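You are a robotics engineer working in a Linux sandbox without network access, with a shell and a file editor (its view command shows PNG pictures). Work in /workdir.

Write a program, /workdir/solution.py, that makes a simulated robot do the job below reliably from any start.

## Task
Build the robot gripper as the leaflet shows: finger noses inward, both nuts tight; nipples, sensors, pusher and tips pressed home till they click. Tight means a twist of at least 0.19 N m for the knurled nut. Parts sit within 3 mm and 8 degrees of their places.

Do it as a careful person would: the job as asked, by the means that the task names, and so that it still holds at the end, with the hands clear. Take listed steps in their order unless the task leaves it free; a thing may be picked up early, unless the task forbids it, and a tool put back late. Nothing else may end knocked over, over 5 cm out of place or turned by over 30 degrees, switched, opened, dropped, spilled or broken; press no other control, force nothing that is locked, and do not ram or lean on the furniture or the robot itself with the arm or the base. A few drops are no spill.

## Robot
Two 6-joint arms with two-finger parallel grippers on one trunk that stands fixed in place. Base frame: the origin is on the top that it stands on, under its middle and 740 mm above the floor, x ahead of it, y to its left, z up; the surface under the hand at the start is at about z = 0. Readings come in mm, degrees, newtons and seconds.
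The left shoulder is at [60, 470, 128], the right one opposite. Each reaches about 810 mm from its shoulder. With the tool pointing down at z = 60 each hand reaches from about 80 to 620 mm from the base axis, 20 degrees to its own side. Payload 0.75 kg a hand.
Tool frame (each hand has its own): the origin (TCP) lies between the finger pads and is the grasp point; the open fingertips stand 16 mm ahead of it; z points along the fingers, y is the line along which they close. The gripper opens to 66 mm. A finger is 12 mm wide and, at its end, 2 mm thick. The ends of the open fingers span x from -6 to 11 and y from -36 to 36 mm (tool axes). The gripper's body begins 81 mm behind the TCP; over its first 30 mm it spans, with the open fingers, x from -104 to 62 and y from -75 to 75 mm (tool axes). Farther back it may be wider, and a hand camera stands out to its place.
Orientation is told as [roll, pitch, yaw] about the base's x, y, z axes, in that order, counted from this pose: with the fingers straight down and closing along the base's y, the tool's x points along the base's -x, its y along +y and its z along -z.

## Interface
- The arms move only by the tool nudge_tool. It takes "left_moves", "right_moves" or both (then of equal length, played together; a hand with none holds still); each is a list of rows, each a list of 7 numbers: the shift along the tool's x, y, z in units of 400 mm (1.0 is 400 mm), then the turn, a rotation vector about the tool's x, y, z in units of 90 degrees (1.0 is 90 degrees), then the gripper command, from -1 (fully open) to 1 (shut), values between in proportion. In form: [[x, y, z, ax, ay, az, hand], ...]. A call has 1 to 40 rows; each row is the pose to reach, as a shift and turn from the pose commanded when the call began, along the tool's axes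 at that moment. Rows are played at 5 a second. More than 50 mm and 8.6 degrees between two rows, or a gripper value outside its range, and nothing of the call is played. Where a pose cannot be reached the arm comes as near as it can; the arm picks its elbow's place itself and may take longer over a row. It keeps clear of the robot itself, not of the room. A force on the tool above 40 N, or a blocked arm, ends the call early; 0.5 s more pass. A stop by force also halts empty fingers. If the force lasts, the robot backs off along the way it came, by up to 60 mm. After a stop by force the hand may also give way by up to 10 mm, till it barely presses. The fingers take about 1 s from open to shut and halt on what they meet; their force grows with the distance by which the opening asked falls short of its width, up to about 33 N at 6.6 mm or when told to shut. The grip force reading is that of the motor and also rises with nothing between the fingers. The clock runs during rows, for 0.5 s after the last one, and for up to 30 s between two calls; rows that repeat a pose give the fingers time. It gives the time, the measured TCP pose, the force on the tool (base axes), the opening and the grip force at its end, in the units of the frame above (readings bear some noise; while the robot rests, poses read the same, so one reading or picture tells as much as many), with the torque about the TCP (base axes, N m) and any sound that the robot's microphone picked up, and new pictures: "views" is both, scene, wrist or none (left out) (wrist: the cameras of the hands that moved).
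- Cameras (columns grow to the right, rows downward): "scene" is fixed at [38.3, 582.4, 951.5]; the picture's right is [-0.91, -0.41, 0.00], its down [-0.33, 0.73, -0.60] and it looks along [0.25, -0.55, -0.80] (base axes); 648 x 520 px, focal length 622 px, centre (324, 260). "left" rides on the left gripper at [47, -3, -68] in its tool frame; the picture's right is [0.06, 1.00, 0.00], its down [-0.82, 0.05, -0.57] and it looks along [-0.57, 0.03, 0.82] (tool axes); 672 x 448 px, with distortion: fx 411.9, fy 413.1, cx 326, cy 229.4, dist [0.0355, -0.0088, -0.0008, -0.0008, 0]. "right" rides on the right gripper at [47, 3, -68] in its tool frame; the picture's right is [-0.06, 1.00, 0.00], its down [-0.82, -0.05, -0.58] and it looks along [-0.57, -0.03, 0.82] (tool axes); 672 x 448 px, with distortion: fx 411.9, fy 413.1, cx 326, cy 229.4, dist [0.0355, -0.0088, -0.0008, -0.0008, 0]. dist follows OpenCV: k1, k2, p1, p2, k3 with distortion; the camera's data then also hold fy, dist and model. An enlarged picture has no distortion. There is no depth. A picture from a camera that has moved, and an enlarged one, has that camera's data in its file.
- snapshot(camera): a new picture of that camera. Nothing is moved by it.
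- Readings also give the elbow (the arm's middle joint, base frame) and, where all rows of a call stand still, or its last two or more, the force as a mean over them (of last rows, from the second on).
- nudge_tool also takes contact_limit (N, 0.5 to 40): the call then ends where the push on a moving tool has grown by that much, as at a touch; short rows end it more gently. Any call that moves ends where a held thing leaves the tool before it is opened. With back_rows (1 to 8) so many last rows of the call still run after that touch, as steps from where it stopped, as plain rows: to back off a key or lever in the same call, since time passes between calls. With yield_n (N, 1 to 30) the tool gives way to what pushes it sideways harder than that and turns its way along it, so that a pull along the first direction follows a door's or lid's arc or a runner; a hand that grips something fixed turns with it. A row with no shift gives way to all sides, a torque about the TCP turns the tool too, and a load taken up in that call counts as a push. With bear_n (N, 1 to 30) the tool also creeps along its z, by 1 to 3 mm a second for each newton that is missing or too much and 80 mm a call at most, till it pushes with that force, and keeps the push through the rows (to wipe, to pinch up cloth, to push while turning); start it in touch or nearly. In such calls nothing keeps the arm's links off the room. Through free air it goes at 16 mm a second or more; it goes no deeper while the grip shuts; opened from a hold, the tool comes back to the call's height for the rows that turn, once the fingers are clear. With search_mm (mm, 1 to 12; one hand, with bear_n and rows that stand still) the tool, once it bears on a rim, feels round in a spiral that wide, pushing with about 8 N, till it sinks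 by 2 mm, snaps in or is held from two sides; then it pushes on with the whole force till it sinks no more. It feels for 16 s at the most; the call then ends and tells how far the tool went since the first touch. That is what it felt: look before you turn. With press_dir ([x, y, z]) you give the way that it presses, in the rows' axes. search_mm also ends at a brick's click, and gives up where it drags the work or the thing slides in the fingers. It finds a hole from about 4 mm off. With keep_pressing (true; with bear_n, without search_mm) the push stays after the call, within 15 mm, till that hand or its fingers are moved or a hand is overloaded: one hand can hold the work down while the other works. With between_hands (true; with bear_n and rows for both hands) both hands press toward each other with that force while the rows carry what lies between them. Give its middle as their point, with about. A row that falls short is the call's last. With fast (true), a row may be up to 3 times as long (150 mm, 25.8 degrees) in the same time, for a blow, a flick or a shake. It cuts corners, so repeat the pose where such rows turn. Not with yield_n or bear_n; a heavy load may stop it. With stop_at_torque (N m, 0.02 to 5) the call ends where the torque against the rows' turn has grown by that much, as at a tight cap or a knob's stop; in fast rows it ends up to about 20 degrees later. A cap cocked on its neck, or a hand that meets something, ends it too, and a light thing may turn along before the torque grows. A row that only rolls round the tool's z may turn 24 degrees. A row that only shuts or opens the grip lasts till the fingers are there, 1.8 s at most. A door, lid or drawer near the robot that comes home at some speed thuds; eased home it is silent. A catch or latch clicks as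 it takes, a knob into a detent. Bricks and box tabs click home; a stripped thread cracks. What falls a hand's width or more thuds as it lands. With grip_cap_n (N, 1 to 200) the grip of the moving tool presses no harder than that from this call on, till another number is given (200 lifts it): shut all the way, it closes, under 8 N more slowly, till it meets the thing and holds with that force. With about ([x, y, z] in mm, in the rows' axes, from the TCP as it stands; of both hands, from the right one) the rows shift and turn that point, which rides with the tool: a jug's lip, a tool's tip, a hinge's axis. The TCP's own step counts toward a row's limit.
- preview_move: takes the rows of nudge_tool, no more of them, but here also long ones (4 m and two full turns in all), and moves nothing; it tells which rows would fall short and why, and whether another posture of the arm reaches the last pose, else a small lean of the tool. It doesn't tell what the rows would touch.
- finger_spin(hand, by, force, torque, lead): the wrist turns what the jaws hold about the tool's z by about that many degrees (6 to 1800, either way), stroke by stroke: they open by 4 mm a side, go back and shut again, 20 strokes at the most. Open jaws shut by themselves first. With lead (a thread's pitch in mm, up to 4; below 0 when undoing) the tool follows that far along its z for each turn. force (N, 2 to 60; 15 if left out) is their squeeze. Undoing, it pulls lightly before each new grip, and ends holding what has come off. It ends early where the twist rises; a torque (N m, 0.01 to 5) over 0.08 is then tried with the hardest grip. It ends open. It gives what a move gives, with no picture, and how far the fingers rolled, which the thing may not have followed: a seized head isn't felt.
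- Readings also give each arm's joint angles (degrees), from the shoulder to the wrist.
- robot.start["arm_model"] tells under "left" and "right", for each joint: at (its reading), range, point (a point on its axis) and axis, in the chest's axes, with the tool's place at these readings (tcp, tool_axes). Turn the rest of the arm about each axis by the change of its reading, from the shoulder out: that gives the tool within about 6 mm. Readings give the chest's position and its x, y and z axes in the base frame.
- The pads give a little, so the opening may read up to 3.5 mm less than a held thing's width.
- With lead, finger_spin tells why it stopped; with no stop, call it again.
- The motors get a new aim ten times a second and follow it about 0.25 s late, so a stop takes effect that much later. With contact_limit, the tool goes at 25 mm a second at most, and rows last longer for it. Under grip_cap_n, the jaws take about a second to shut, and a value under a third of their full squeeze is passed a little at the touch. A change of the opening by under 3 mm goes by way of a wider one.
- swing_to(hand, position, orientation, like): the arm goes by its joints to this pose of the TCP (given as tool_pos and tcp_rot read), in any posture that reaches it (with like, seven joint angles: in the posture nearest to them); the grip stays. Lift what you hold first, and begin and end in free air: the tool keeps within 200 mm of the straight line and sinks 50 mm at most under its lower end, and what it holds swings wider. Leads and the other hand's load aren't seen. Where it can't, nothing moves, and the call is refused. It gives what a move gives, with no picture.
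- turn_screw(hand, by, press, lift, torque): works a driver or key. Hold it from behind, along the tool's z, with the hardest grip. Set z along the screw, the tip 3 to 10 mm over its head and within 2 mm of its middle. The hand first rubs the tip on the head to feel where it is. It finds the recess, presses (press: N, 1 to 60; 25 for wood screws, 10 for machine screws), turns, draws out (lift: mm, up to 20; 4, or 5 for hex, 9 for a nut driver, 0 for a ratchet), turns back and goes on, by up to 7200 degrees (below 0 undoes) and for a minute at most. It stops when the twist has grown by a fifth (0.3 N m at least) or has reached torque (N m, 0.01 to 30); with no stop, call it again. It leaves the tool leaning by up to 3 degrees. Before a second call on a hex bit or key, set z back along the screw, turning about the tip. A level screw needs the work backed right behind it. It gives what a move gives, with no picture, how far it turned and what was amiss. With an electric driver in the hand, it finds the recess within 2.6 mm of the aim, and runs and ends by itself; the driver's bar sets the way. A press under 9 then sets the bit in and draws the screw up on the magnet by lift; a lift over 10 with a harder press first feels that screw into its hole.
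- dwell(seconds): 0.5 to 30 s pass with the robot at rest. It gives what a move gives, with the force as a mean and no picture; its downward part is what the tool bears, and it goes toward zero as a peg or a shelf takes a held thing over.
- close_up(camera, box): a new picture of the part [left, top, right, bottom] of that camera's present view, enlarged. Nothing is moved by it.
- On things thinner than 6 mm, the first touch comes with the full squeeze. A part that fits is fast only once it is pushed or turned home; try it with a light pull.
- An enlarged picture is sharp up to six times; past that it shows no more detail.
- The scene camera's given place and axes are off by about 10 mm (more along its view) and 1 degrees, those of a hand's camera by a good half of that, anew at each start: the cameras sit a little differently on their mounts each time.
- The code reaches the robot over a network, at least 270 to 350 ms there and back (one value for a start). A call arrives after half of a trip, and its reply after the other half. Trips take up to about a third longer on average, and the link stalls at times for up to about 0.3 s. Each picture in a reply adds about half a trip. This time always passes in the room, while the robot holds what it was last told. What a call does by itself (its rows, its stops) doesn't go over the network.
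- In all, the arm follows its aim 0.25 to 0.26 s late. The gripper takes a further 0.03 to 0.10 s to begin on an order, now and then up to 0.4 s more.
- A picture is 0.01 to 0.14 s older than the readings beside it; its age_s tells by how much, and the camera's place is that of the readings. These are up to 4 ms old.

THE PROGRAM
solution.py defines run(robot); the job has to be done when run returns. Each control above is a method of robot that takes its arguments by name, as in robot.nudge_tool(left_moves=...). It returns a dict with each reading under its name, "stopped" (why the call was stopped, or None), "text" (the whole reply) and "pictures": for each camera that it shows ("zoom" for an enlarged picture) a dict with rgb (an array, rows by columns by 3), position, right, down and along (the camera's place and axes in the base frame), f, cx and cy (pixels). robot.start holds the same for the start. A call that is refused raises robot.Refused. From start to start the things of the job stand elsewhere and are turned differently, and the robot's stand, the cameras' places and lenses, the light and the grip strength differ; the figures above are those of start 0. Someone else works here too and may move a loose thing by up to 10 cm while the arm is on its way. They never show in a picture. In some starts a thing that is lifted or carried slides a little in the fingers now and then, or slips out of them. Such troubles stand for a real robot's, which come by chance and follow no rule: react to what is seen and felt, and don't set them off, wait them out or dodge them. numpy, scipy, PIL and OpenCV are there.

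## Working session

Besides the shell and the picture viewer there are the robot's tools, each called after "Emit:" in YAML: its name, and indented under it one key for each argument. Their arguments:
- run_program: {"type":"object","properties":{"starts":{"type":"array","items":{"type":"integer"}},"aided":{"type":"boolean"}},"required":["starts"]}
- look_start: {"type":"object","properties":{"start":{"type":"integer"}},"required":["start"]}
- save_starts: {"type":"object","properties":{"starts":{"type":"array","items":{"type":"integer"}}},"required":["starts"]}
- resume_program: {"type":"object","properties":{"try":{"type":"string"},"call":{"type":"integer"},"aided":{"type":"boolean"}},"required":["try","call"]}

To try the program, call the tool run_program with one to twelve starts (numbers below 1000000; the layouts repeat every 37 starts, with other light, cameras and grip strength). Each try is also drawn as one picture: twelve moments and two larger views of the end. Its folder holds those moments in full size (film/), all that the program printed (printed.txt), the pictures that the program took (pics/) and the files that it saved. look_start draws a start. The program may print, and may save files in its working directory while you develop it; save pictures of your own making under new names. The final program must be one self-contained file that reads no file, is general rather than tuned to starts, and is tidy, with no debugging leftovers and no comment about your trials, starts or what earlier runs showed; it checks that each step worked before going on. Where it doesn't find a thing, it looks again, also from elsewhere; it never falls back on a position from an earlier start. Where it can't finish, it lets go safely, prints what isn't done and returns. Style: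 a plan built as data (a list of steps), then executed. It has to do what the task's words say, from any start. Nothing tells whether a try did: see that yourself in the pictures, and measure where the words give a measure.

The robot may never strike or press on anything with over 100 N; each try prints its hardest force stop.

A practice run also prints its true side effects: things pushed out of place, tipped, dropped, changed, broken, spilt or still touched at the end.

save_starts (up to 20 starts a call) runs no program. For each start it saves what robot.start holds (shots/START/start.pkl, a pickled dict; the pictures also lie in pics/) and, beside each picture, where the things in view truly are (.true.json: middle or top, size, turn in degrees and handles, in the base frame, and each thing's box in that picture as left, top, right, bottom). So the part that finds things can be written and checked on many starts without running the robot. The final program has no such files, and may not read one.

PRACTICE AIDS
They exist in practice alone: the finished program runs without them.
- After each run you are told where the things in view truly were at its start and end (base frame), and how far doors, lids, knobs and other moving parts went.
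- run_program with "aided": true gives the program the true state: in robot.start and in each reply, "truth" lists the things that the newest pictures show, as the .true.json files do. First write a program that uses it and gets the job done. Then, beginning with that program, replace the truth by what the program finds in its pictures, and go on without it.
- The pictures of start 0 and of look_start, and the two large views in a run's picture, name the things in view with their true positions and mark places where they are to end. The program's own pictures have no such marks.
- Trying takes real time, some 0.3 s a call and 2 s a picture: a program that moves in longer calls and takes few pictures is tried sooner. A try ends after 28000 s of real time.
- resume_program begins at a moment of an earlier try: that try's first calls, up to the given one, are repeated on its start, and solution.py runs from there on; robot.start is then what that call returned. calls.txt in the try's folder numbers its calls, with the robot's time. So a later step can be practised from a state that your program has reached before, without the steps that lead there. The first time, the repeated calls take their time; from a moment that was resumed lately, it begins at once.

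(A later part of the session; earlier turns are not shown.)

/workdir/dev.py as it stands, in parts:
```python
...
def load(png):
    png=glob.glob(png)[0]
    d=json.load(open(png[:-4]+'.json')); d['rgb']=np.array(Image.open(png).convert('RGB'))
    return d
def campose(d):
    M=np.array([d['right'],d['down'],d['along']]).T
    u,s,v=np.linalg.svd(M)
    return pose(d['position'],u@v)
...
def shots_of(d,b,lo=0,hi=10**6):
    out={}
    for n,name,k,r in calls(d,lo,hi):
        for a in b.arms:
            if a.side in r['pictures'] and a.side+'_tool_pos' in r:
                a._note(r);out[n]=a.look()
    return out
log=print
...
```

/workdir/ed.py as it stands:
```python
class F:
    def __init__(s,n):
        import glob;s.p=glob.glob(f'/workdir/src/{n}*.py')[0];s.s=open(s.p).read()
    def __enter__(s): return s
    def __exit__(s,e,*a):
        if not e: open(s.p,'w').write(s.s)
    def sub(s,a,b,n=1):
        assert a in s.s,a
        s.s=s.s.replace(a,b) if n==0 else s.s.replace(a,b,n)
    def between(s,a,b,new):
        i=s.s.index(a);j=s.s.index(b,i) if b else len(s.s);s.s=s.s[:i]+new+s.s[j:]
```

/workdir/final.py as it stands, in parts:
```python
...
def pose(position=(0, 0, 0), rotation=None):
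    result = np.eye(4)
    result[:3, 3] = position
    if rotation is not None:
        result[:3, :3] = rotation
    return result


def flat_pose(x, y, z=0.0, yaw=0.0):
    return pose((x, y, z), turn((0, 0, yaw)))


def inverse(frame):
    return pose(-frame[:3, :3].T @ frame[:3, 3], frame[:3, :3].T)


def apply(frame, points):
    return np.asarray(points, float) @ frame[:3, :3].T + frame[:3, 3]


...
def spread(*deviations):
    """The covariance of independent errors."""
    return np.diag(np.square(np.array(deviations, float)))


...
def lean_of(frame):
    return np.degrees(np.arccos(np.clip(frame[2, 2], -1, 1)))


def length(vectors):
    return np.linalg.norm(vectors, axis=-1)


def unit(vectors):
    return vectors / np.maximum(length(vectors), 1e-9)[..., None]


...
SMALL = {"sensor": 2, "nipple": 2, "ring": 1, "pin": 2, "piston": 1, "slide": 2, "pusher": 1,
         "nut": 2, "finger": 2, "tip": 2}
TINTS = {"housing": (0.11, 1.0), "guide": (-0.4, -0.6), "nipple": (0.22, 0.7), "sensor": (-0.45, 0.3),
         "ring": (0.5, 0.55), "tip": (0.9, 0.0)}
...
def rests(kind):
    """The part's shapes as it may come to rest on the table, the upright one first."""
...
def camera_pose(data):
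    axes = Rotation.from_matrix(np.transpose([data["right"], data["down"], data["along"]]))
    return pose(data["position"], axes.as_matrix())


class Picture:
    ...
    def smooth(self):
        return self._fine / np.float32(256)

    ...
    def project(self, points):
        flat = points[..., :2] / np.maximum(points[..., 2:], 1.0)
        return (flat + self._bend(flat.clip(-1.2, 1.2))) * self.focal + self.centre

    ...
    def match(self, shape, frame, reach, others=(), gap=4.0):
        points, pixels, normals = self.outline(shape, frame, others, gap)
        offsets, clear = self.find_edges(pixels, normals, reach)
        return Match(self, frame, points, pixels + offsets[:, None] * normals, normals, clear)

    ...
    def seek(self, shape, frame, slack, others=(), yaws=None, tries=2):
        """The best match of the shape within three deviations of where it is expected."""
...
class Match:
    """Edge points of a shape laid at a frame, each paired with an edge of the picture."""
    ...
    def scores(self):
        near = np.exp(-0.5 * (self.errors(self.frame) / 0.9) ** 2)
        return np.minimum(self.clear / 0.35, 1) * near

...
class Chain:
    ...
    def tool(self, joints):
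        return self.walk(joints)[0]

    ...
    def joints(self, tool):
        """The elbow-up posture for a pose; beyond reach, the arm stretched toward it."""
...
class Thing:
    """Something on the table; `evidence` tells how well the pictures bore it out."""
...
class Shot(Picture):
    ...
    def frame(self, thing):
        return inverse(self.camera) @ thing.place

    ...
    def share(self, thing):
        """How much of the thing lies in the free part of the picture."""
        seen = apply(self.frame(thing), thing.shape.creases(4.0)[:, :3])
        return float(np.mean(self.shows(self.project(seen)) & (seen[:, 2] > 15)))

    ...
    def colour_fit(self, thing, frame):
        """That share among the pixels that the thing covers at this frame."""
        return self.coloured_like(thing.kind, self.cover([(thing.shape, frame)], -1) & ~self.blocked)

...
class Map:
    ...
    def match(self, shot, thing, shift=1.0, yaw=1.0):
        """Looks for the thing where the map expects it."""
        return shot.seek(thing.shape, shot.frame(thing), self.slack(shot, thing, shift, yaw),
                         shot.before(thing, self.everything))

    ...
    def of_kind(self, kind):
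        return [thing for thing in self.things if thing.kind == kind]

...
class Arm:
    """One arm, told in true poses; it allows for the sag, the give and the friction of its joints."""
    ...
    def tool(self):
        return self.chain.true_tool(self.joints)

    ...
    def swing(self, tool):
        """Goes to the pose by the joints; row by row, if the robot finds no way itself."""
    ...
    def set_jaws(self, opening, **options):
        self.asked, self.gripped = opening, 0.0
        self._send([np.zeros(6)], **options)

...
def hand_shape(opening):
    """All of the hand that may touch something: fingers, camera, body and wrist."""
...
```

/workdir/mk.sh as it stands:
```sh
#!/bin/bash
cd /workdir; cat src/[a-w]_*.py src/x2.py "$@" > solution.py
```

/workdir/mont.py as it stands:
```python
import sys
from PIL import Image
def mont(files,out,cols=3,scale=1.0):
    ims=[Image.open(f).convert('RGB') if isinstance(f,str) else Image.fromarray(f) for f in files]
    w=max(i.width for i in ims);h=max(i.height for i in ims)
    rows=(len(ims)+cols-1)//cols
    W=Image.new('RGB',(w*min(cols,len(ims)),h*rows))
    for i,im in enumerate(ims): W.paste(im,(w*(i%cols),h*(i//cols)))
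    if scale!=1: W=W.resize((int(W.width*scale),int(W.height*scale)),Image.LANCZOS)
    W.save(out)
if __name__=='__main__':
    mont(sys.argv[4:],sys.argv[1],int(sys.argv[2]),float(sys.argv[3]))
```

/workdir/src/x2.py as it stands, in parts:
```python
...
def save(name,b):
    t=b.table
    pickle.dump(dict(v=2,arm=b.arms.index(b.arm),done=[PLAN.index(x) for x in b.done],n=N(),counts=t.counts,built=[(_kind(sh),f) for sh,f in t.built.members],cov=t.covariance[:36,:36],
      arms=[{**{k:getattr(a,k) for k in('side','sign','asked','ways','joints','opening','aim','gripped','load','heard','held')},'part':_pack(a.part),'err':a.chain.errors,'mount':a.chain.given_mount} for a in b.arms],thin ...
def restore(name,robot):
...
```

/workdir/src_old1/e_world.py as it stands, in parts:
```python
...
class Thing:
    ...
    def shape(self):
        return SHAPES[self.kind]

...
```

View /tmp/a.png

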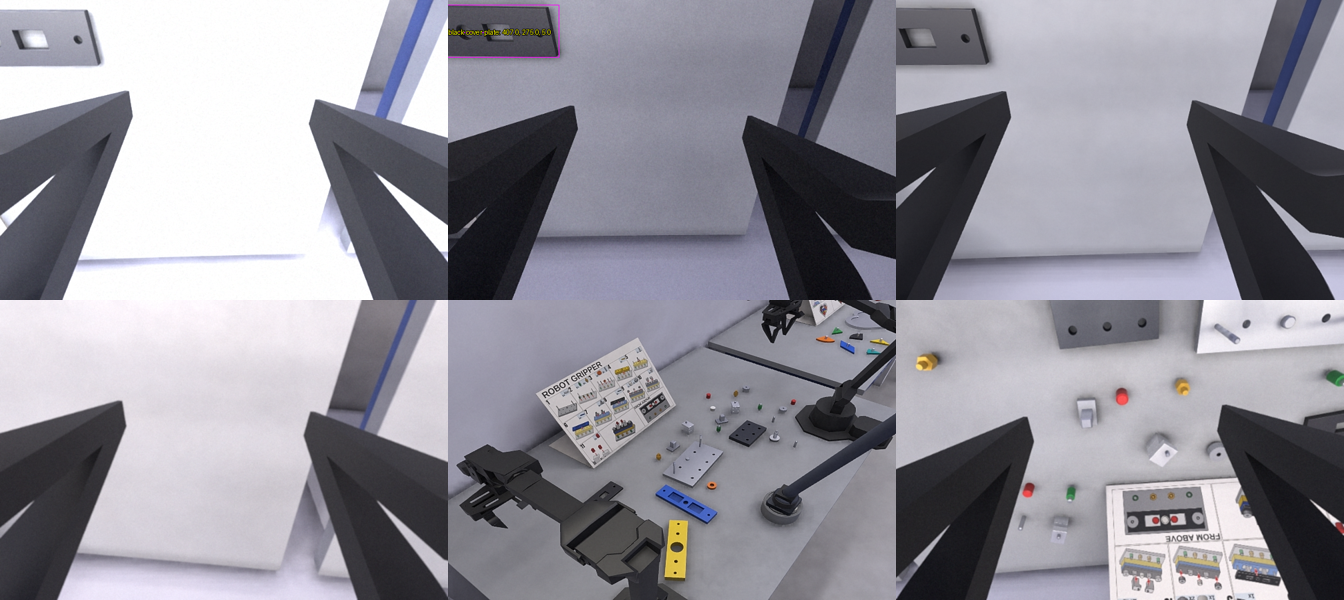

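```bash
cd /workdir && sed -n '/STEP 4 /,/STEP 6 /p' runs/057_start74/log.txt | grep -v "miss\|pos " | cut -c1-110 | head -30; cat > q.py <<'E'
from dev import *
b=restore('runs/057_start74/s63.pkl',None)
S=shots_of('057_start74',b,0,135)
q={}
for n,s in S.items():
    if n<63:
      for t in b.table.things:
        if s.share(t)>0.8:
            m=b.table.match(s,t)
            if len(m.points)>15: q.setdefault(t.kind,{}).setdefault(n<33,[]).append((m.quality,s.colour_fit(t,m.frame)))
for k,v in q.items(): print(k,{('L' if l else 'R'):(len(x),np.median(x,0)) for l,x in v.items()})
print([round(s.grain,2) for n,s in S.items()][:40:3])
L=[n for n,s in S.items() if s.chain is b.arms[0].chain];print(L)
ns=[16,20,24]+[n for n in L if n>63][:3]
ims=[cv2.resize(np.uint8(S[n].smooth),None,fx=.75,fy=.75) for n in ns]
Image.fromarray(np.vstack([np.hstack(ims[:3]),np.hstack(ims[3:])])).save('/tmp/a.png')
E
python3 q.py
```

```text
=== STEP 4 mount nipple try 1 call 100 t 212.0
## 100 nipple 0 [386. 27.] left direct cost 4.4 lean 10 joints [-54. 38. 71. 0. 61. -2.] [-68. 30. 85. 3. 55. 
104 seen nipple 0.84 0.81 115 [ 0.34 -0.65 -0.57 -0.03 -0.04 1.87]
108 held 0.86 127 [ 0.21 -0.19 -0.8 -0.28 -0.09 -0.33]
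111 held 0.87 127 [ 0.25 -0.25 -0.51 0.06 -0.08 -0.21]
111 stack 0.53 0.44 492 [ 1.08 -0.65 0.2 0.07 0.06 -0.02]
112 held 0.87 128 [-0.19 0.08 -0.3 0.52 0.61 -0.07]
112 stack 0.56 0.47 381 [ 0.04 0.3 0.09 0.13 0.17 -0.09]
117 held 0.88 128 [-0.04 0.18 -0.07 0.66 0.25 -0.12]
SEATED 0 [ 0.52 -0.35 -1.21]
120 stack 0.52 0.42 539 [-0.31 0.02 0.28 0.07 -0.02 -0.02]
120 seated nipple 0.72 108 [ 0.23 -0.29 -0.76 0.15 0.1 -0.14]
TRUE nipple [ 0.1 -0.3 0.5] 0 -180.0 flange [291.0, -17.0, 37.0] -85.0
=== STEP 5 mount nipple try 1 call 120 t 248.8
## 120 nipple 0 [ 391. -424.] right direct cost 2.8 lean 0 joints [ 8. 8. 120. 0. 51. 29.] [65. 30. 84. 0. 66.
124 seen nipple 0.9 0.87 125 [ 0.48 -0.16 -0.09 0. -0.01 1.63]
128 held 0.89 114 [-0.22 0.16 0.16 0.61 -0.11 0.17]
131 held 0.92 114 [-0.04 0.05 0.02 0.1 -0.08 -0.01]
131 stack 0.87 0.85 542 [-0.86 0.21 0.36 0.2 0.2 0.22]
132 held 0.93 113 [-0. 0.02 0.01 0.03 -0.02 -0.1 ]
132 stack 0.87 0.85 444 [ 0.11 -0.22 0.69 0.16 0.19 0.02]
137 held 0.92 116 [-0.13 0.01 -0.02 0.08 0.41 0.19]
SEATED 0 [-0.17 0.33 0.06]
140 stack 0.87 0.85 610 [-0.02 -0.1 0.95 0.02 0.1 -0. ]
140 seated nipple 0.9 118 [ 0.06 0.02 -0.02 -0.01 -0.04 0.12]
TRUE nipple [0.3 0. 0.5] 0 0.0 flange [291.0, -17.0, 37.0] -85.0
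=== STEP 6 mount ring try 1 call 140 t 285.9
cover {'L': (4, array([0.9 , 0.96]))}
nipple {'L': (4, array([0.72, 0.7 ])), 'R': (7, array([0.86, 0.96]))}
slide {'L': (3, array([0.45, 1.  ])), 'R': (10, array([0.84, 1.  ]))}
ring {'L': (4, array([0.75, 0.09])), 'R': (3, array([0.94, 0.92]))}
flange {'L': (1, array([0.51, 1.  ])), 'R': (1, array([0.9, 1. ]))}
rack {'L': (1, array([0.86, 0.07])), 'R': (3, array([0.83, 1.  ]))}
guide {'L': (4, array([0.95, 0.24]))}
sensor {'L': (1, array([0.65, 0.72])), 'R': (9, array([0.7 , 0.69]))}
piston {'L': (1, array([0.49, 0.98])), 'R': (4, array([0.81, 1.  ]))}
finger {'L': (1, array([0.17, 1.  ])), 'R': (9, array([0.78, 1.  ]))}
pin {'R': (6, array([0.88, 1.  ]))}
tip {'R': (7, array([0.82, 0.97]))}
pusher {'R': (6, array([0.73, 0.87]))}
nut {'R': (6, array([0.89, 0.99]))}
[1.13, 1.08, 1.1, 1.18, 1.11, 0.82, 0.92, 0.93, 0.85, 0.86, 0.88, 0.85, 0.88, 1.18]
[6, 8, 10, 12, 14, 16, 18, 20, 22, 24, 26, 28, 30, 32, 104, 108, 111, 112, 117, 120]
```

View /tmp/a.png

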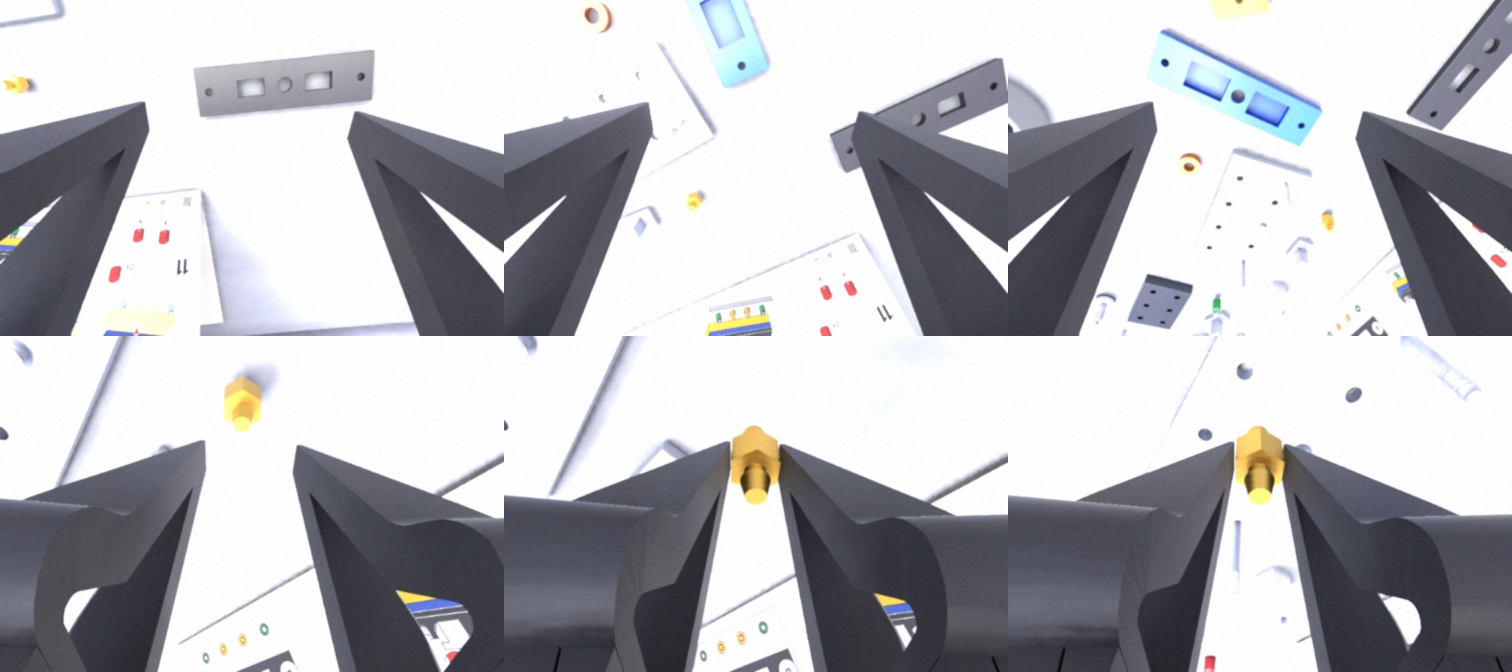

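```bash
cd /workdir && cat > t.py <<'E'
def run(robot):
    arm=Arm(robot,'left')
    C=camera_pose(robot.start['pictures']['scene'])
    out=[]
    p=np.array([330,120,330.])
    v=unit(C[:3,3]-p)
    z=unit(np.array([0.5,-0.7,0])-v*(v@[0.5,-0.7,0]))
    arm.set_jaws(30)
    for x in (np.cross(v,z),-v,v):
        T=pose(p,np.array([x,np.cross(z,x),z]).T)
        print(arm.chain.joints(T).round())
        try: arm.swing(arm.chain.tool(arm.chain.joints(T).clip(-172,172)))
        except Mishap as m: print(m)
        d=robot.start['pictures']['scene']
        q=apply(inverse(C)@arm.tool,(0,0,-50));c=q[:2]/q[2]*d['f']+(d['cx'],d['cy'])
        r=robot.close_up(camera='scene',box=[int(c[0]-90),int(c[1]-90),int(c[0]+90),int(c[1]+90)])
        out.append((r['pictures']['zoom'],arm.tool,arm.opening))
    pickle.dump(out,open('zoom.pkl','wb'))
E
./mk.sh t.py
```

```text
(no output)
```

Emit:
run_program:
  starts: [37]
  aided: true

```text
start 37: the program crashed; ended at 4 s after 3 calls; force stops 0; side effects: none; picture: runs/058_start37/film.png
truly, at the start (base frame, mm): gripper flange middle [291.0, -17.0, 37.0], turned -85.0 degrees; dowel pin middle [92.0, -277.0, 15.0], turned 12.0 degrees; dowel pin middle [209.0, -358.0, 15.0], turned -7.0 degrees; orange cushion ring middle [195.0, 31.0, 5.0], turned -171.0 degrees; yellow housing middle [135.0, 272.0, 12.0], turned -56.0 degrees; piston middle [160.0, -273.0, 24.0], turned -125.0 degrees; blue guide plate middle [211.0, 133.0, 7.0], turned 179.0 degrees; jaw slide middle [388.0, -43.0, 18.0], turned 88.0 degrees; jaw slide middle [347.0, -255.0, 18.0], turned 56.0 degrees; black cover plate middle [407.0, 275.0, 5.0], turned 91.0 degrees; gripper finger middle [405.0, -142.0, 24.0], turned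 -8.0 degrees; gripper finger middle [345.0, -335.0, 24.0], turned -47.0 degrees; brass hose nipple middle [394.0, -422.0, 17.0], turned -169.0 degrees; brass hose nipple middle [388.0, 28.0, 17.0], turned 100.0 degrees; green sensor middle [323.0, -199.0, 18.0], turned -150.0 degrees; green sensor middle [281.0, -395.0, 18.0], turned -42.0 degrees
truly, at the end (base frame, mm): gripper flange middle [291.0, -17.0, 37.0], turned -85.0 degrees; dowel pin middle [92.0, -277.0, 15.0], turned 12.0 degrees; dowel pin middle [209.0, -358.0, 15.0], turned -7.0 degrees; orange cushion ring middle [195.0, 31.0, 5.0], turned -171.0 degrees; yellow housing middle [135.0, 272.0, 12.0], turned -56.0 degrees; piston middle [160.0, -273.0, 24.0], turned -125.0 degrees; blue guide plate middle [211.0, 133.0, 7.0], turned 179.0 degrees; jaw slide middle [388.0, -43.0, 18.0], turned 88.0 degrees; jaw slide middle [347.0, -255.0, 18.0], turned 56.0 degrees; black cover plate middle [407.0, 275.0, 5.0], turned 91.0 degrees; gripper finger middle [405.0, -142.0, 24.0], turned -8.0 degrees; gripper finger middle [345.0, -335.0, 24.0], turned -47.0 degrees; brass hose nipple middle [394.0, -422.0, 17.0], turned -169.0 degrees; brass hose nipple middle [388.0, 28.0, 17.0], turned 100.0 degrees; green sensor middle [323.0, -199.0, 18.0], turned -150.0 degrees; green sensor middle [281.0, -395.0, 18.0], turned -42.0 degrees
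[-73. -10. 110.  78.  53.  69.]
Traceback (most recent call last):
  File "solution.py", line 2311, in run
    r=robot.close_up(camera='scene',box=[int(c[0]-90),int(c[1]-90),int(c[0]+90),int(c[1]+90)])
Refused: -44 is not a number from 0 to 520
```

```bash
cd /workdir && sed -i 's/p=np.array(\[330,120,330.\])/p=C[:3,3]+C[:3,2]*(300-C[2,3])\/C[2,2];print(p,C[:3,3])/; s/c=q\[:2\]\/q\[2\]\*d\[.f.\]+(d\[.cx.\],d\[.cy.\])/c=(q[:2]\/q[2]*d["f"]+(d["cx"],d["cy"])).clip(91,429)/' t.py && ./mk.sh t.py
```

```text
(no output)
```

Emit:
run_program:
  starts: [37]
  aided: true

```text
start 37: the program ran to its end; ended at 11 s after 7 calls; force stops 0; side effects: none; picture: runs/059_start37/film.png
truly, at the start (base frame, mm): gripper flange middle [291.0, -17.0, 37.0], turned -85.0 degrees; dowel pin middle [92.0, -277.0, 15.0], turned 12.0 degrees; dowel pin middle [209.0, -358.0, 15.0], turned -7.0 degrees; orange cushion ring middle [195.0, 31.0, 5.0], turned -171.0 degrees; yellow housing middle [135.0, 272.0, 12.0], turned -56.0 degrees; piston middle [160.0, -273.0, 24.0], turned -125.0 degrees; blue guide plate middle [211.0, 133.0, 7.0], turned 179.0 degrees; jaw slide middle [388.0, -43.0, 18.0], turned 88.0 degrees; jaw slide middle [347.0, -255.0, 18.0], turned 56.0 degrees; black cover plate middle [407.0, 275.0, 5.0], turned 91.0 degrees; gripper finger middle [405.0, -142.0, 24.0], turned -8.0 degrees; gripper finger middle [345.0, -335.0, 24.0], turned -47.0 degrees; brass hose nipple middle [394.0, -422.0, 17.0], turned -169.0 degrees; brass hose nipple middle [388.0, 28.0, 17.0], turned 100.0 degrees; green sensor middle [323.0, -199.0, 18.0], turned -150.0 degrees; green sensor middle [281.0, -395.0, 18.0], turned -42.0 degrees
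truly, at the end (base frame, mm): gripper flange middle [291.0, -17.0, 37.0], turned -85.0 degrees; dowel pin middle [92.0, -277.0, 15.0], turned 12.0 degrees; dowel pin middle [209.0, -358.0, 15.0], turned -7.0 degrees; orange cushion ring middle [195.0, 31.0, 5.0], turned -171.0 degrees; yellow housing middle [135.0, 272.0, 12.0], turned -56.0 degrees; piston middle [160.0, -273.0, 24.0], turned -125.0 degrees; blue guide plate middle [211.0, 133.0, 7.0], turned 179.0 degrees; jaw slide middle [388.0, -43.0, 18.0], turned 88.0 degrees; jaw slide middle [347.0, -255.0, 18.0], turned 56.0 degrees; black cover plate middle [407.0, 275.0, 5.0], turned 91.0 degrees; gripper finger middle [405.0, -142.0, 24.0], turned -8.0 degrees; gripper finger middle [345.0, -335.0, 24.0], turned -47.0 degrees; brass hose nipple middle [394.0, -422.0, 17.0], turned -169.0 degrees; brass hose nipple middle [388.0, 28.0, 17.0], turned 100.0 degrees; green sensor middle [323.0, -199.0, 18.0], turned -150.0 degrees; green sensor middle [281.0, -395.0, 18.0], turned -42.0 degrees
[ 188.43 -384.94  300.  ] [ 105.4 -854.3  686.6]
[-92.  60.  11.  56.  73.  76.]
[-92.  60.  11.  56.  73. -14.]
[-92.  60.  11.  56.  73. 166.]
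```

```bash
cd /workdir && cat > q.py <<'E'
from dev import *
ims=[]
for d,T,o in pickle.load(open('runs/059_start37/zoom.pkl','rb')):
    C=campose(d)
    P=lambda p:(lambda q:q[:,:2]/q[:,2:]*d['f']+(d['cx'],d['cy']))(apply(inverse(C)@T,p))
    im=np.uint8(255*(np.array(d['rgb'])/255)**0.5).copy()
    for so in hand_shape(30).solids[:6]:
        cv2.polylines(im,[cv2.convexHull(np.int32(P(so)))],True,(255,0,0),1)
    ims.append(cv2.resize(im,(560,560)))
Image.fromarray(np.hstack(ims)).save('/tmp/a.png')
E
python3 q.py
```

```text
(no output)
```

View /tmp/a.png

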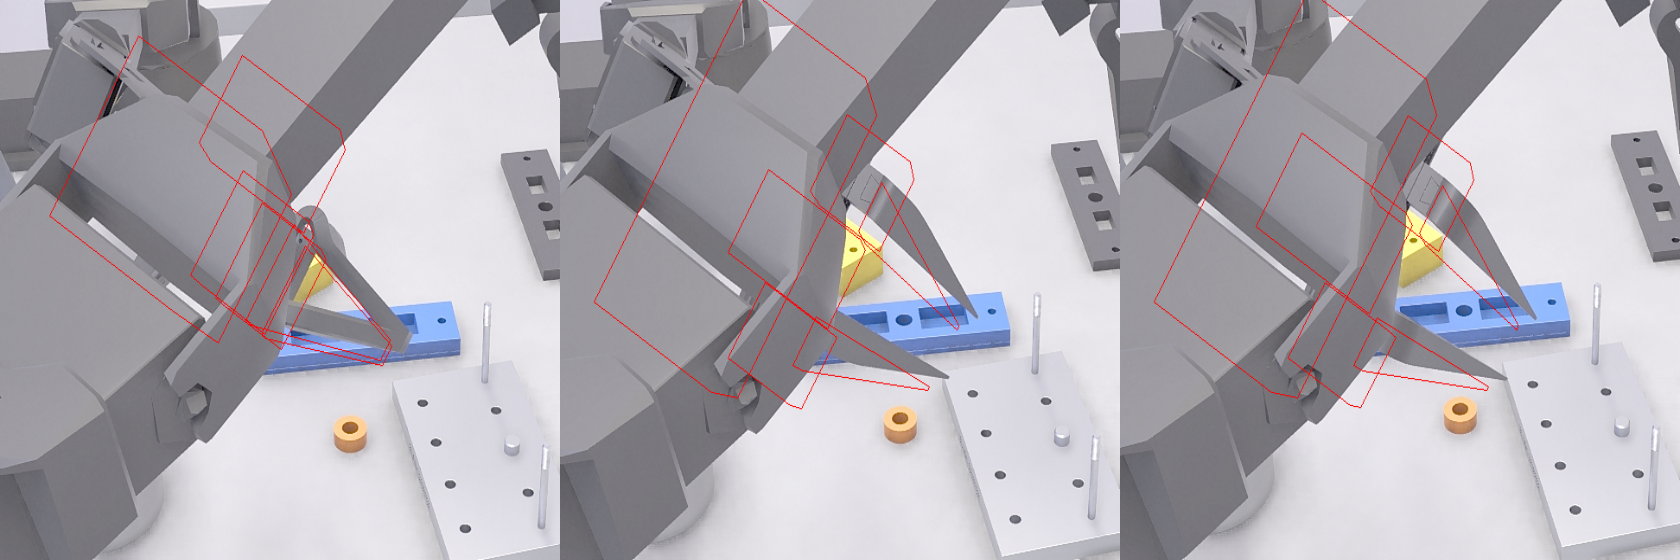

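Emit:
save_starts:
  starts: [3700,3701,3702,3703,3704,3705,3706,3707,3708,3709,3710,3711,3712,3713,3714,3715,3716,3717,3718,3719]

```text
shots/3700: start.pkl, pics/000_scene.true.json, pics/000_right.true.json, pics/000_left.true.json
shots/3701: start.pkl, pics/000_scene.true.json, pics/000_right.true.json, pics/000_left.true.json
shots/3702: start.pkl, pics/000_scene.true.json, pics/000_right.true.json, pics/000_left.true.json
shots/3703: start.pkl, pics/000_scene.true.json, pics/000_right.true.json, pics/000_left.true.json
shots/3704: start.pkl, pics/000_scene.true.json, pics/000_right.true.json, pics/000_left.true.json
shots/3705: start.pkl, pics/000_scene.true.json, pics/000_right.true.json, pics/000_left.true.json
shots/3706: start.pkl, pics/000_scene.true.json, pics/000_right.true.json, pics/000_left.true.json
shots/3707: start.pkl, pics/000_scene.true.json, pics/000_right.true.json, pics/000_left.true.json
shots/3708: start.pkl, pics/000_scene.true.json, pics/000_right.true.json, pics/000_left.true.json
shots/3709: start.pkl, pics/000_scene.true.json, pics/000_right.true.json, pics/000_left.true.json
shots/3710: start.pkl, pics/000_scene.true.json, pics/000_right.true.json, pics/000_left.true.json
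shots/3711: start.pkl, pics/000_scene.true.json, pics/000_right.true.json, pics/000_left.true.json
shots/3712: start.pkl, pics/000_scene.true.json, pics/000_right.true.json, pics/000_left.true.json
shots/3713: start.pkl, pics/000_scene.true.json, pics/000_right.true.json, pics/000_left.true.json
shots/3714: start.pkl, pics/000_scene.true.json, pics/000_right.true.json, pics/000_left.true.json
shots/3715: start.pkl, pics/000_scene.true.json, pics/000_right.true.json, pics/000_left.true.json
shots/3716: start.pkl, pics/000_scene.true.json, pics/000_right.true.json, pics/000_left.true.json
shots/3717: start.pkl, pics/000_scene.true.json, pics/000_right.true.json, pics/000_left.true.json
shots/3718: start.pkl, pics/000_scene.true.json, pics/000_right.true.json, pics/000_left.true.json
shots/3719: start.pkl, pics/000_scene.true.json, pics/000_right.true.json, pics/000_left.true.json
```

Emit:
save_starts:
  starts: [3737,3738,3739,3740,3741,3742,3743,3744,3745,3746,3747,3748,3749,3720,3721,3722,3723,3724,3725,3726]

```text
shots/3737: start.pkl, pics/000_scene.true.json, pics/000_right.true.json, pics/000_left.true.json
shots/3738: start.pkl, pics/000_scene.true.json, pics/000_right.true.json, pics/000_left.true.json
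shots/3739: start.pkl, pics/000_scene.true.json, pics/000_right.true.json, pics/000_left.true.json
shots/3740: start.pkl, pics/000_scene.true.json, pics/000_right.true.json, pics/000_left.true.json
shots/3741: start.pkl, pics/000_scene.true.json, pics/000_right.true.json, pics/000_left.true.json
shots/3742: start.pkl, pics/000_scene.true.json, pics/000_right.true.json, pics/000_left.true.json
shots/3743: start.pkl, pics/000_scene.true.json, pics/000_right.true.json, pics/000_left.true.json
shots/3744: start.pkl, pics/000_scene.true.json, pics/000_right.true.json, pics/000_left.true.json
shots/3745: start.pkl, pics/000_scene.true.json, pics/000_right.true.json, pics/000_left.true.json
shots/3746: start.pkl, pics/000_scene.true.json, pics/000_right.true.json, pics/000_left.true.json
shots/3747: start.pkl, pics/000_scene.true.json, pics/000_right.true.json, pics/000_left.true.json
shots/3748: start.pkl, pics/000_scene.true.json, pics/000_right.true.json, pics/000_left.true.json
shots/3749: start.pkl, pics/000_scene.true.json, pics/000_right.true.json, pics/000_left.true.json
shots/3720: start.pkl, pics/000_scene.true.json, pics/000_right.true.json, pics/000_left.true.json
shots/3721: start.pkl, pics/000_scene.true.json, pics/000_right.true.json, pics/000_left.true.json
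shots/3722: start.pkl, pics/000_scene.true.json, pics/000_right.true.json, pics/000_left.true.json
shots/3723: start.pkl, pics/000_scene.true.json, pics/000_right.true.json, pics/000_left.true.json
shots/3724: start.pkl, pics/000_scene.true.json, pics/000_right.true.json, pics/000_left.true.json
shots/3725: start.pkl, pics/000_scene.true.json, pics/000_right.true.json, pics/000_left.true.json
shots/3726: start.pkl, pics/000_scene.true.json, pics/000_right.true.json, pics/000_left.true.json
```

Emit:
save_starts:
  starts: [3750,3751,3752,3753,3754,3755,3756,3757,3758,3759,3760,3761,3762,3763,3774,3775,3776,3777,3778,3779]

```text
shots/3750: start.pkl, pics/000_scene.true.json, pics/000_right.true.json, pics/000_left.true.json
shots/3751: start.pkl, pics/000_scene.true.json, pics/000_right.true.json, pics/000_left.true.json
shots/3752: start.pkl, pics/000_scene.true.json, pics/000_right.true.json, pics/000_left.true.json
shots/3753: start.pkl, pics/000_scene.true.json, pics/000_right.true.json, pics/000_left.true.json
shots/3754: start.pkl, pics/000_scene.true.json, pics/000_right.true.json, pics/000_left.true.json
shots/3755: start.pkl, pics/000_scene.true.json, pics/000_right.true.json, pics/000_left.true.json
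shots/3756: start.pkl, pics/000_scene.true.json, pics/000_right.true.json, pics/000_left.true.json
shots/3757: start.pkl, pics/000_scene.true.json, pics/000_right.true.json, pics/000_left.true.json
shots/3758: start.pkl, pics/000_scene.true.json, pics/000_right.true.json, pics/000_left.true.json
shots/3759: start.pkl, pics/000_scene.true.json, pics/000_right.true.json, pics/000_left.true.json
shots/3760: start.pkl, pics/000_scene.true.json, pics/000_right.true.json, pics/000_left.true.json
shots/3761: start.pkl, pics/000_scene.true.json, pics/000_right.true.json, pics/000_left.true.json
shots/3762: start.pkl, pics/000_scene.true.json, pics/000_right.true.json, pics/000_left.true.json
shots/3763: start.pkl, pics/000_scene.true.json, pics/000_right.true.json, pics/000_left.true.json
shots/3774: start.pkl, pics/000_scene.true.json, pics/000_right.true.json, pics/000_left.true.json
shots/3775: start.pkl, pics/000_scene.true.json, pics/000_right.true.json, pics/000_left.true.json
shots/3776: start.pkl, pics/000_scene.true.json, pics/000_right.true.json, pics/000_left.true.json
shots/3777: start.pkl, pics/000_scene.true.json, pics/000_right.true.json, pics/000_left.true.json
shots/3778: start.pkl, pics/000_scene.true.json, pics/000_right.true.json, pics/000_left.true.json
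shots/3779: start.pkl, pics/000_scene.true.json, pics/000_right.true.json, pics/000_left.true.json
```

Emit:
save_starts:
  starts: [3780,3781,3782,3783,3784,3785,3786,3787,3788,3789,3790,3791,3792,3793,3794,3795,3796,3797,3798,3799]

```text
shots/3780: start.pkl, pics/000_scene.true.json, pics/000_right.true.json, pics/000_left.true.json
shots/3781: start.pkl, pics/000_scene.true.json, pics/000_right.true.json, pics/000_left.true.json
shots/3782: start.pkl, pics/000_scene.true.json, pics/000_right.true.json, pics/000_left.true.json
shots/3783: start.pkl, pics/000_scene.true.json, pics/000_right.true.json, pics/000_left.true.json
shots/3784: start.pkl, pics/000_scene.true.json, pics/000_right.true.json, pics/000_left.true.json
shots/3785: start.pkl, pics/000_scene.true.json, pics/000_right.true.json, pics/000_left.true.json
shots/3786: start.pkl, pics/000_scene.true.json, pics/000_right.true.json, pics/000_left.true.json
shots/3787: start.pkl, pics/000_scene.true.json, pics/000_right.true.json, pics/000_left.true.json
shots/3788: start.pkl, pics/000_scene.true.json, pics/000_right.true.json, pics/000_left.true.json
shots/3789: start.pkl, pics/000_scene.true.json, pics/000_right.true.json, pics/000_left.true.json
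shots/3790: start.pkl, pics/000_scene.true.json, pics/000_right.true.json, pics/000_left.true.json
shots/3791: start.pkl, pics/000_scene.true.json, pics/000_right.true.json, pics/000_left.true.json
shots/3792: start.pkl, pics/000_scene.true.json, pics/000_right.true.json, pics/000_left.true.json
shots/3793: start.pkl, pics/000_scene.true.json, pics/000_right.true.json, pics/000_left.true.json
shots/3794: start.pkl, pics/000_scene.true.json, pics/000_right.true.json, pics/000_left.true.json
shots/3795: start.pkl, pics/000_scene.true.json, pics/000_right.true.json, pics/000_left.true.json
shots/3796: start.pkl, pics/000_scene.true.json, pics/000_right.true.json, pics/000_left.true.json
shots/3797: start.pkl, pics/000_scene.true.json, pics/000_right.true.json, pics/000_left.true.json
shots/3798: start.pkl, pics/000_scene.true.json, pics/000_right.true.json, pics/000_left.true.json
shots/3799: start.pkl, pics/000_scene.true.json, pics/000_right.true.json, pics/000_left.true.json
```

```bash
cd /workdir && python3 - <<'E'
import pickle,glob,numpy as np
o=[]
for f in glob.glob('shots/3???/start.pkl'):
    s=pickle.load(open(f,'rb'))
    for k in ('left','right'):
        im=s['pictures'][k]['rgb']
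        o.append((int(np.percentile(im[::3,::3,1],70)),k[0],int(f.split('/')[1]),round(float((im[::3,::3,1]<0.45*np.percentile(im[::3,::3,1],70)).mean()),2)))
o.sort();print(len(o),o[:5],o[-14:])
E
```

```text
160 [(116, 'l', 3759, 0.29), (122, 'l', 3774, 0.3), (123, 'l', 3745, 0.23), (125, 'l', 3798, 0.3), (128, 'l', 3740, 0.28)] [(192, 'r', 3763, 0.29), (193, 'r', 3722, 0.26), (193, 'r', 3753, 0.28), (193, 'r', 3758, 0.28), (193, 'r', 3778, 0.26), (194, 'r', 3781, 0.26), (198, 'r', 3702, 0.27), (200, 'l', 3703, 0.32), (203, 'r', 3716, 0.28), (204, 'l', 3793, 0.3), (205, 'r', 3739, 0.26), (207, 'r', 3788, 0.29), (214, 'r', 3705, 0.28), (252, 'r', 3723, 0.27)]
```

```bash
cd /workdir && python3 - <<'E'
from ed import F
with F('c_') as f:
    f.sub("""        return Match(self, frame, points, pixels + offsets[:, None] * normals, normals, clear)
""","""        worth = np.where(self.glare[tuple(pixels.round().astype(int).T[::-1])], 0.25, 1.0)
        return Match(self, frame, points, pixels + offsets[:, None] * normals, normals, clear, worth)
""")
    f.sub("""        self.blocked = np.zeros(self.size[::-1], bool)
""","""        self.glare = cv2.erode(self.smooth.min(2), np.ones((3, 3))) > 248
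        self.blocked = np.zeros(self.size[::-1], bool)
""")
    f.sub('''    """Edge points of a shape laid at a frame, each paired with an edge of the picture."""''',
          '''    """Edge points of a shape, each paired with an edge of the picture; in glare they are worth little."""''')
    f.sub("""    clear: np.ndarray

""","""    clear: np.ndarray
    worth: np.ndarray

""")
    f.sub("return np.minimum(self.clear / 0.35, 1) * near","return np.minimum(self.clear / 0.35, self.worth) * near")
    f.sub("float(np.mean(self.scores)) if","float(self.scores.sum() / self.worth.sum()) if")
    f.sub("(weights.sum(0) + 4)","(self.worth @ weights + 4)")
    f.sub("np.sqrt(len(self.points))","np.sqrt(self.worth.sum())")
with F('e_') as f:
    f.sub("""        tint = np.array(TINTS.get(kind, (0, 0)))
        alike = length(logs[:, :2] - logs[:, 1:] - tint) < 0.15 + 0.35 * length(tint)
""","""        hue = np.cumsum((0, *TINTS.get(kind, (0, 0))))
        expected = np.minimum(logs[:, [hue.argmax()]] + hue.max() - hue, np.log(263 / (self.grey + 8)))
        doubt = 0.15 + 0.2 * self.glare.mean()
        alike = length(np.diff(logs - expected)) < doubt + 0.35 * length(np.diff(expected))
""")
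E
cat > q.py <<'E'
from dev import *
b=restore('runs/057_start74/s63.pkl',None)
b.table.things.append(Thing('housing',flat_pose(134,272,0,-56)))
S=shots_of('057_start74',b,0,63)
q={}
for n,s in S.items():
      for t in b.table.things:
        if s.share(t)>0.8:
            m=b.table.match(s,t)
            if len(m.points)>15: q.setdefault(t.kind,{}).setdefault(n<33,[]).append((m.quality,s.colour_fit(t,m.frame)))
for k,v in q.items(): print(k,{('L' if l else 'R'):(len(x),np.median(x,0)) for l,x in v.items()})
E
python3 q.py; cat resurvey.py
```

```text
cover {'L': (4, array([0.9 , 0.96]))}
nipple {'L': (4, array([0.73, 1.  ])), 'R': (7, array([0.86, 0.96]))}
slide {'L': (3, array([0.65, 1.  ])), 'R': (10, array([0.84, 1.  ]))}
ring {'L': (4, array([0.78, 0.9 ])), 'R': (3, array([0.94, 0.92]))}
flange {'L': (1, array([0.69, 1.  ])), 'R': (1, array([0.9, 1. ]))}
rack {'L': (1, array([0.86, 0.99])), 'R': (3, array([0.83, 1.  ]))}
guide {'L': (4, array([0.95, 1.  ]))}
sensor {'L': (1, array([0.65, 0.93])), 'R': (9, array([0.7 , 0.81]))}
piston {'L': (1, array([0.58, 1.  ])), 'R': (4, array([0.81, 1.  ]))}
finger {'L': (1, array([0.34, 1.  ])), 'R': (9, array([0.78, 1.  ]))}
housing {'L': (2, array([0.79, 0.96]))}
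pin {'R': (6, array([0.88, 1.  ]))}
tip {'R': (7, array([0.82, 0.97]))}
pusher {'R': (6, array([0.73, 0.87]))}
nut {'R': (6, array([0.89, 0.99]))}
from dev import *
import dev,time
dev.log2=lambda *a:0
class Rep(Replay):
    def __init__(s,d):
        s.c=calls(d,0,63);s.i=0;s.Refused=KeyError;s.start={'pictures':{}}
        for side in('left','right'):
            r=next(c[3] for c in s.c if side in c[3]['pictures'] and side+'_tool_pos' in c[3])
            s.start.update({k:v for k,v in r.items() if k.startswith(side)});s.start['pictures'][side]=r['pictures'][side]
ti=Map.take_in;notes=[]
def take(s,o): notes.append(''.join(t.kind[0] for t in o.things));ti(s,o)
Map.take_in=take
for d in sys.argv[1:]:
    r=Rep(d);arms=[Arm(r,'left'),Arm(r,'right')];t0=time.process_time();notes.clear();t=survey(r,arms)
    T={(NAMES[x['name']],*x['centre']) for c in r.c for x in c[3].get('truth') or [] if x['name'] in NAMES}
    D=[(k,min((apply(x.place,x.shape.middle)[:2]-p[:2] for x in t.of_kind(k)),key=length,default=np.array([99,99]))) for k,*p in T]
    m=np.median([e for k,e in D],0) if D else 0;w=max(D,key=lambda x:length(x[1]-m),default=('',np.zeros(2)))
    print(d,notes,t.missing(t.counts),'off',np.round(m),'worst',w[0],round(length(w[1]-m),1),'J1',[round(a.chain.errors[0],1) for a in arms],'leaf',t.fixtures[-1].spot.round(),round(time.process_time()-t0),flush=True)
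```

```bash
cd /workdir && python3 - <<'E'
from ed import F
with F('e_') as f:
    f.sub("""        if kind in ("cover", "rack", "pusher"):
""","""        if kind in TINTS:
            alike &= ~self.glare[mask]
        elif kind in ("cover", "rack", "pusher"):
""")
E
cat > q.py <<'E'
from dev import *
b=restore('runs/057_start56/s63.pkl',None)
S=shots_of('057_start56',b,0,63)
t=b.table.of_kind('pusher')[0];up=Thing('pusher',t.place)
def crop(s,th,m,sz=230):
    c=s.project(apply(m.frame,th.shape.middle));r=int(22*s.focal[0]/apply(m.frame,th.shape.middle)[2]);k=sz/(2*r)
    im=cv2.resize(cv2.getRectSubPix(np.uint8(s.smooth),(2*r,2*r),tuple(c)),(sz,sz),interpolation=cv2.INTER_CUBIC);raw=im.copy()
    for p,sc in zip(s.project(apply(m.frame,m.points)),m.scores):
        cv2.circle(im,tuple(((p-c)*k+sz/2).astype(int).tolist()),2,(0,255,0) if sc>.5 else (255,0,0),-1)
    return raw,im
cols=[]
def add(s,ths):
    ms=[s.seek(x.shape,s.frame(x),spread(2.5,2.5,.4,.15,.15,5)) for x in ths]
    print([(round(m.quality,2),round(m.evidence,1)) for m in ms],s.grain)
    cols.append(np.vstack([*crop(s,ths[0],ms[0]),crop(s,ths[1],ms[1])[1]]))
for n,s in [(n,s) for n,s in S.items() if s.share(t)>.9][:4]: add(s,(up,t))
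add(shots_of('057_start56',b,637,637)[637],(up,t))
p=flat_pose(366,-351);add(shots_of('057_start56',b,671,671)[671],(replace(up,place=p),replace(t,place=p)))
Image.fromarray(np.hstack(cols)).save('/tmp/a.png')
print({k:[round(lean_of(s.rest)) for s in rests(k)] for k in SMALL})
E
python3 q.py
```

```text
[(0.78, 1.9), (0.7, 1.6)] 1.6756834745407105
[(0.52, 0.8), (0.59, 1.1)] 1.079393482208252
[(0.6, 1.5), (0.6, 1.4)] 1.0874463081359864
[(0.54, 0.9), (0.65, 1.5)] 1.0066132307052613
[(0.84, 4.1), (0.7, 2.4)] 0.9783419132232666
[(0.69, 3.0), (0.9, 4.8)] 0.9594015836715698
{'sensor': [0, 90], 'nipple': [0, 90], 'ring': [0, 90], 'pin': [0, 90], 'piston': [0, 108], 'slide': [0, 90, 115, 101, 180], 'pusher': [0, 90, 180], 'nut': [0, 90, 180, 46], 'finger': [0, 162, 160, 162, 90, 90, 90, 74], 'tip': [0, 90, 180]}
```

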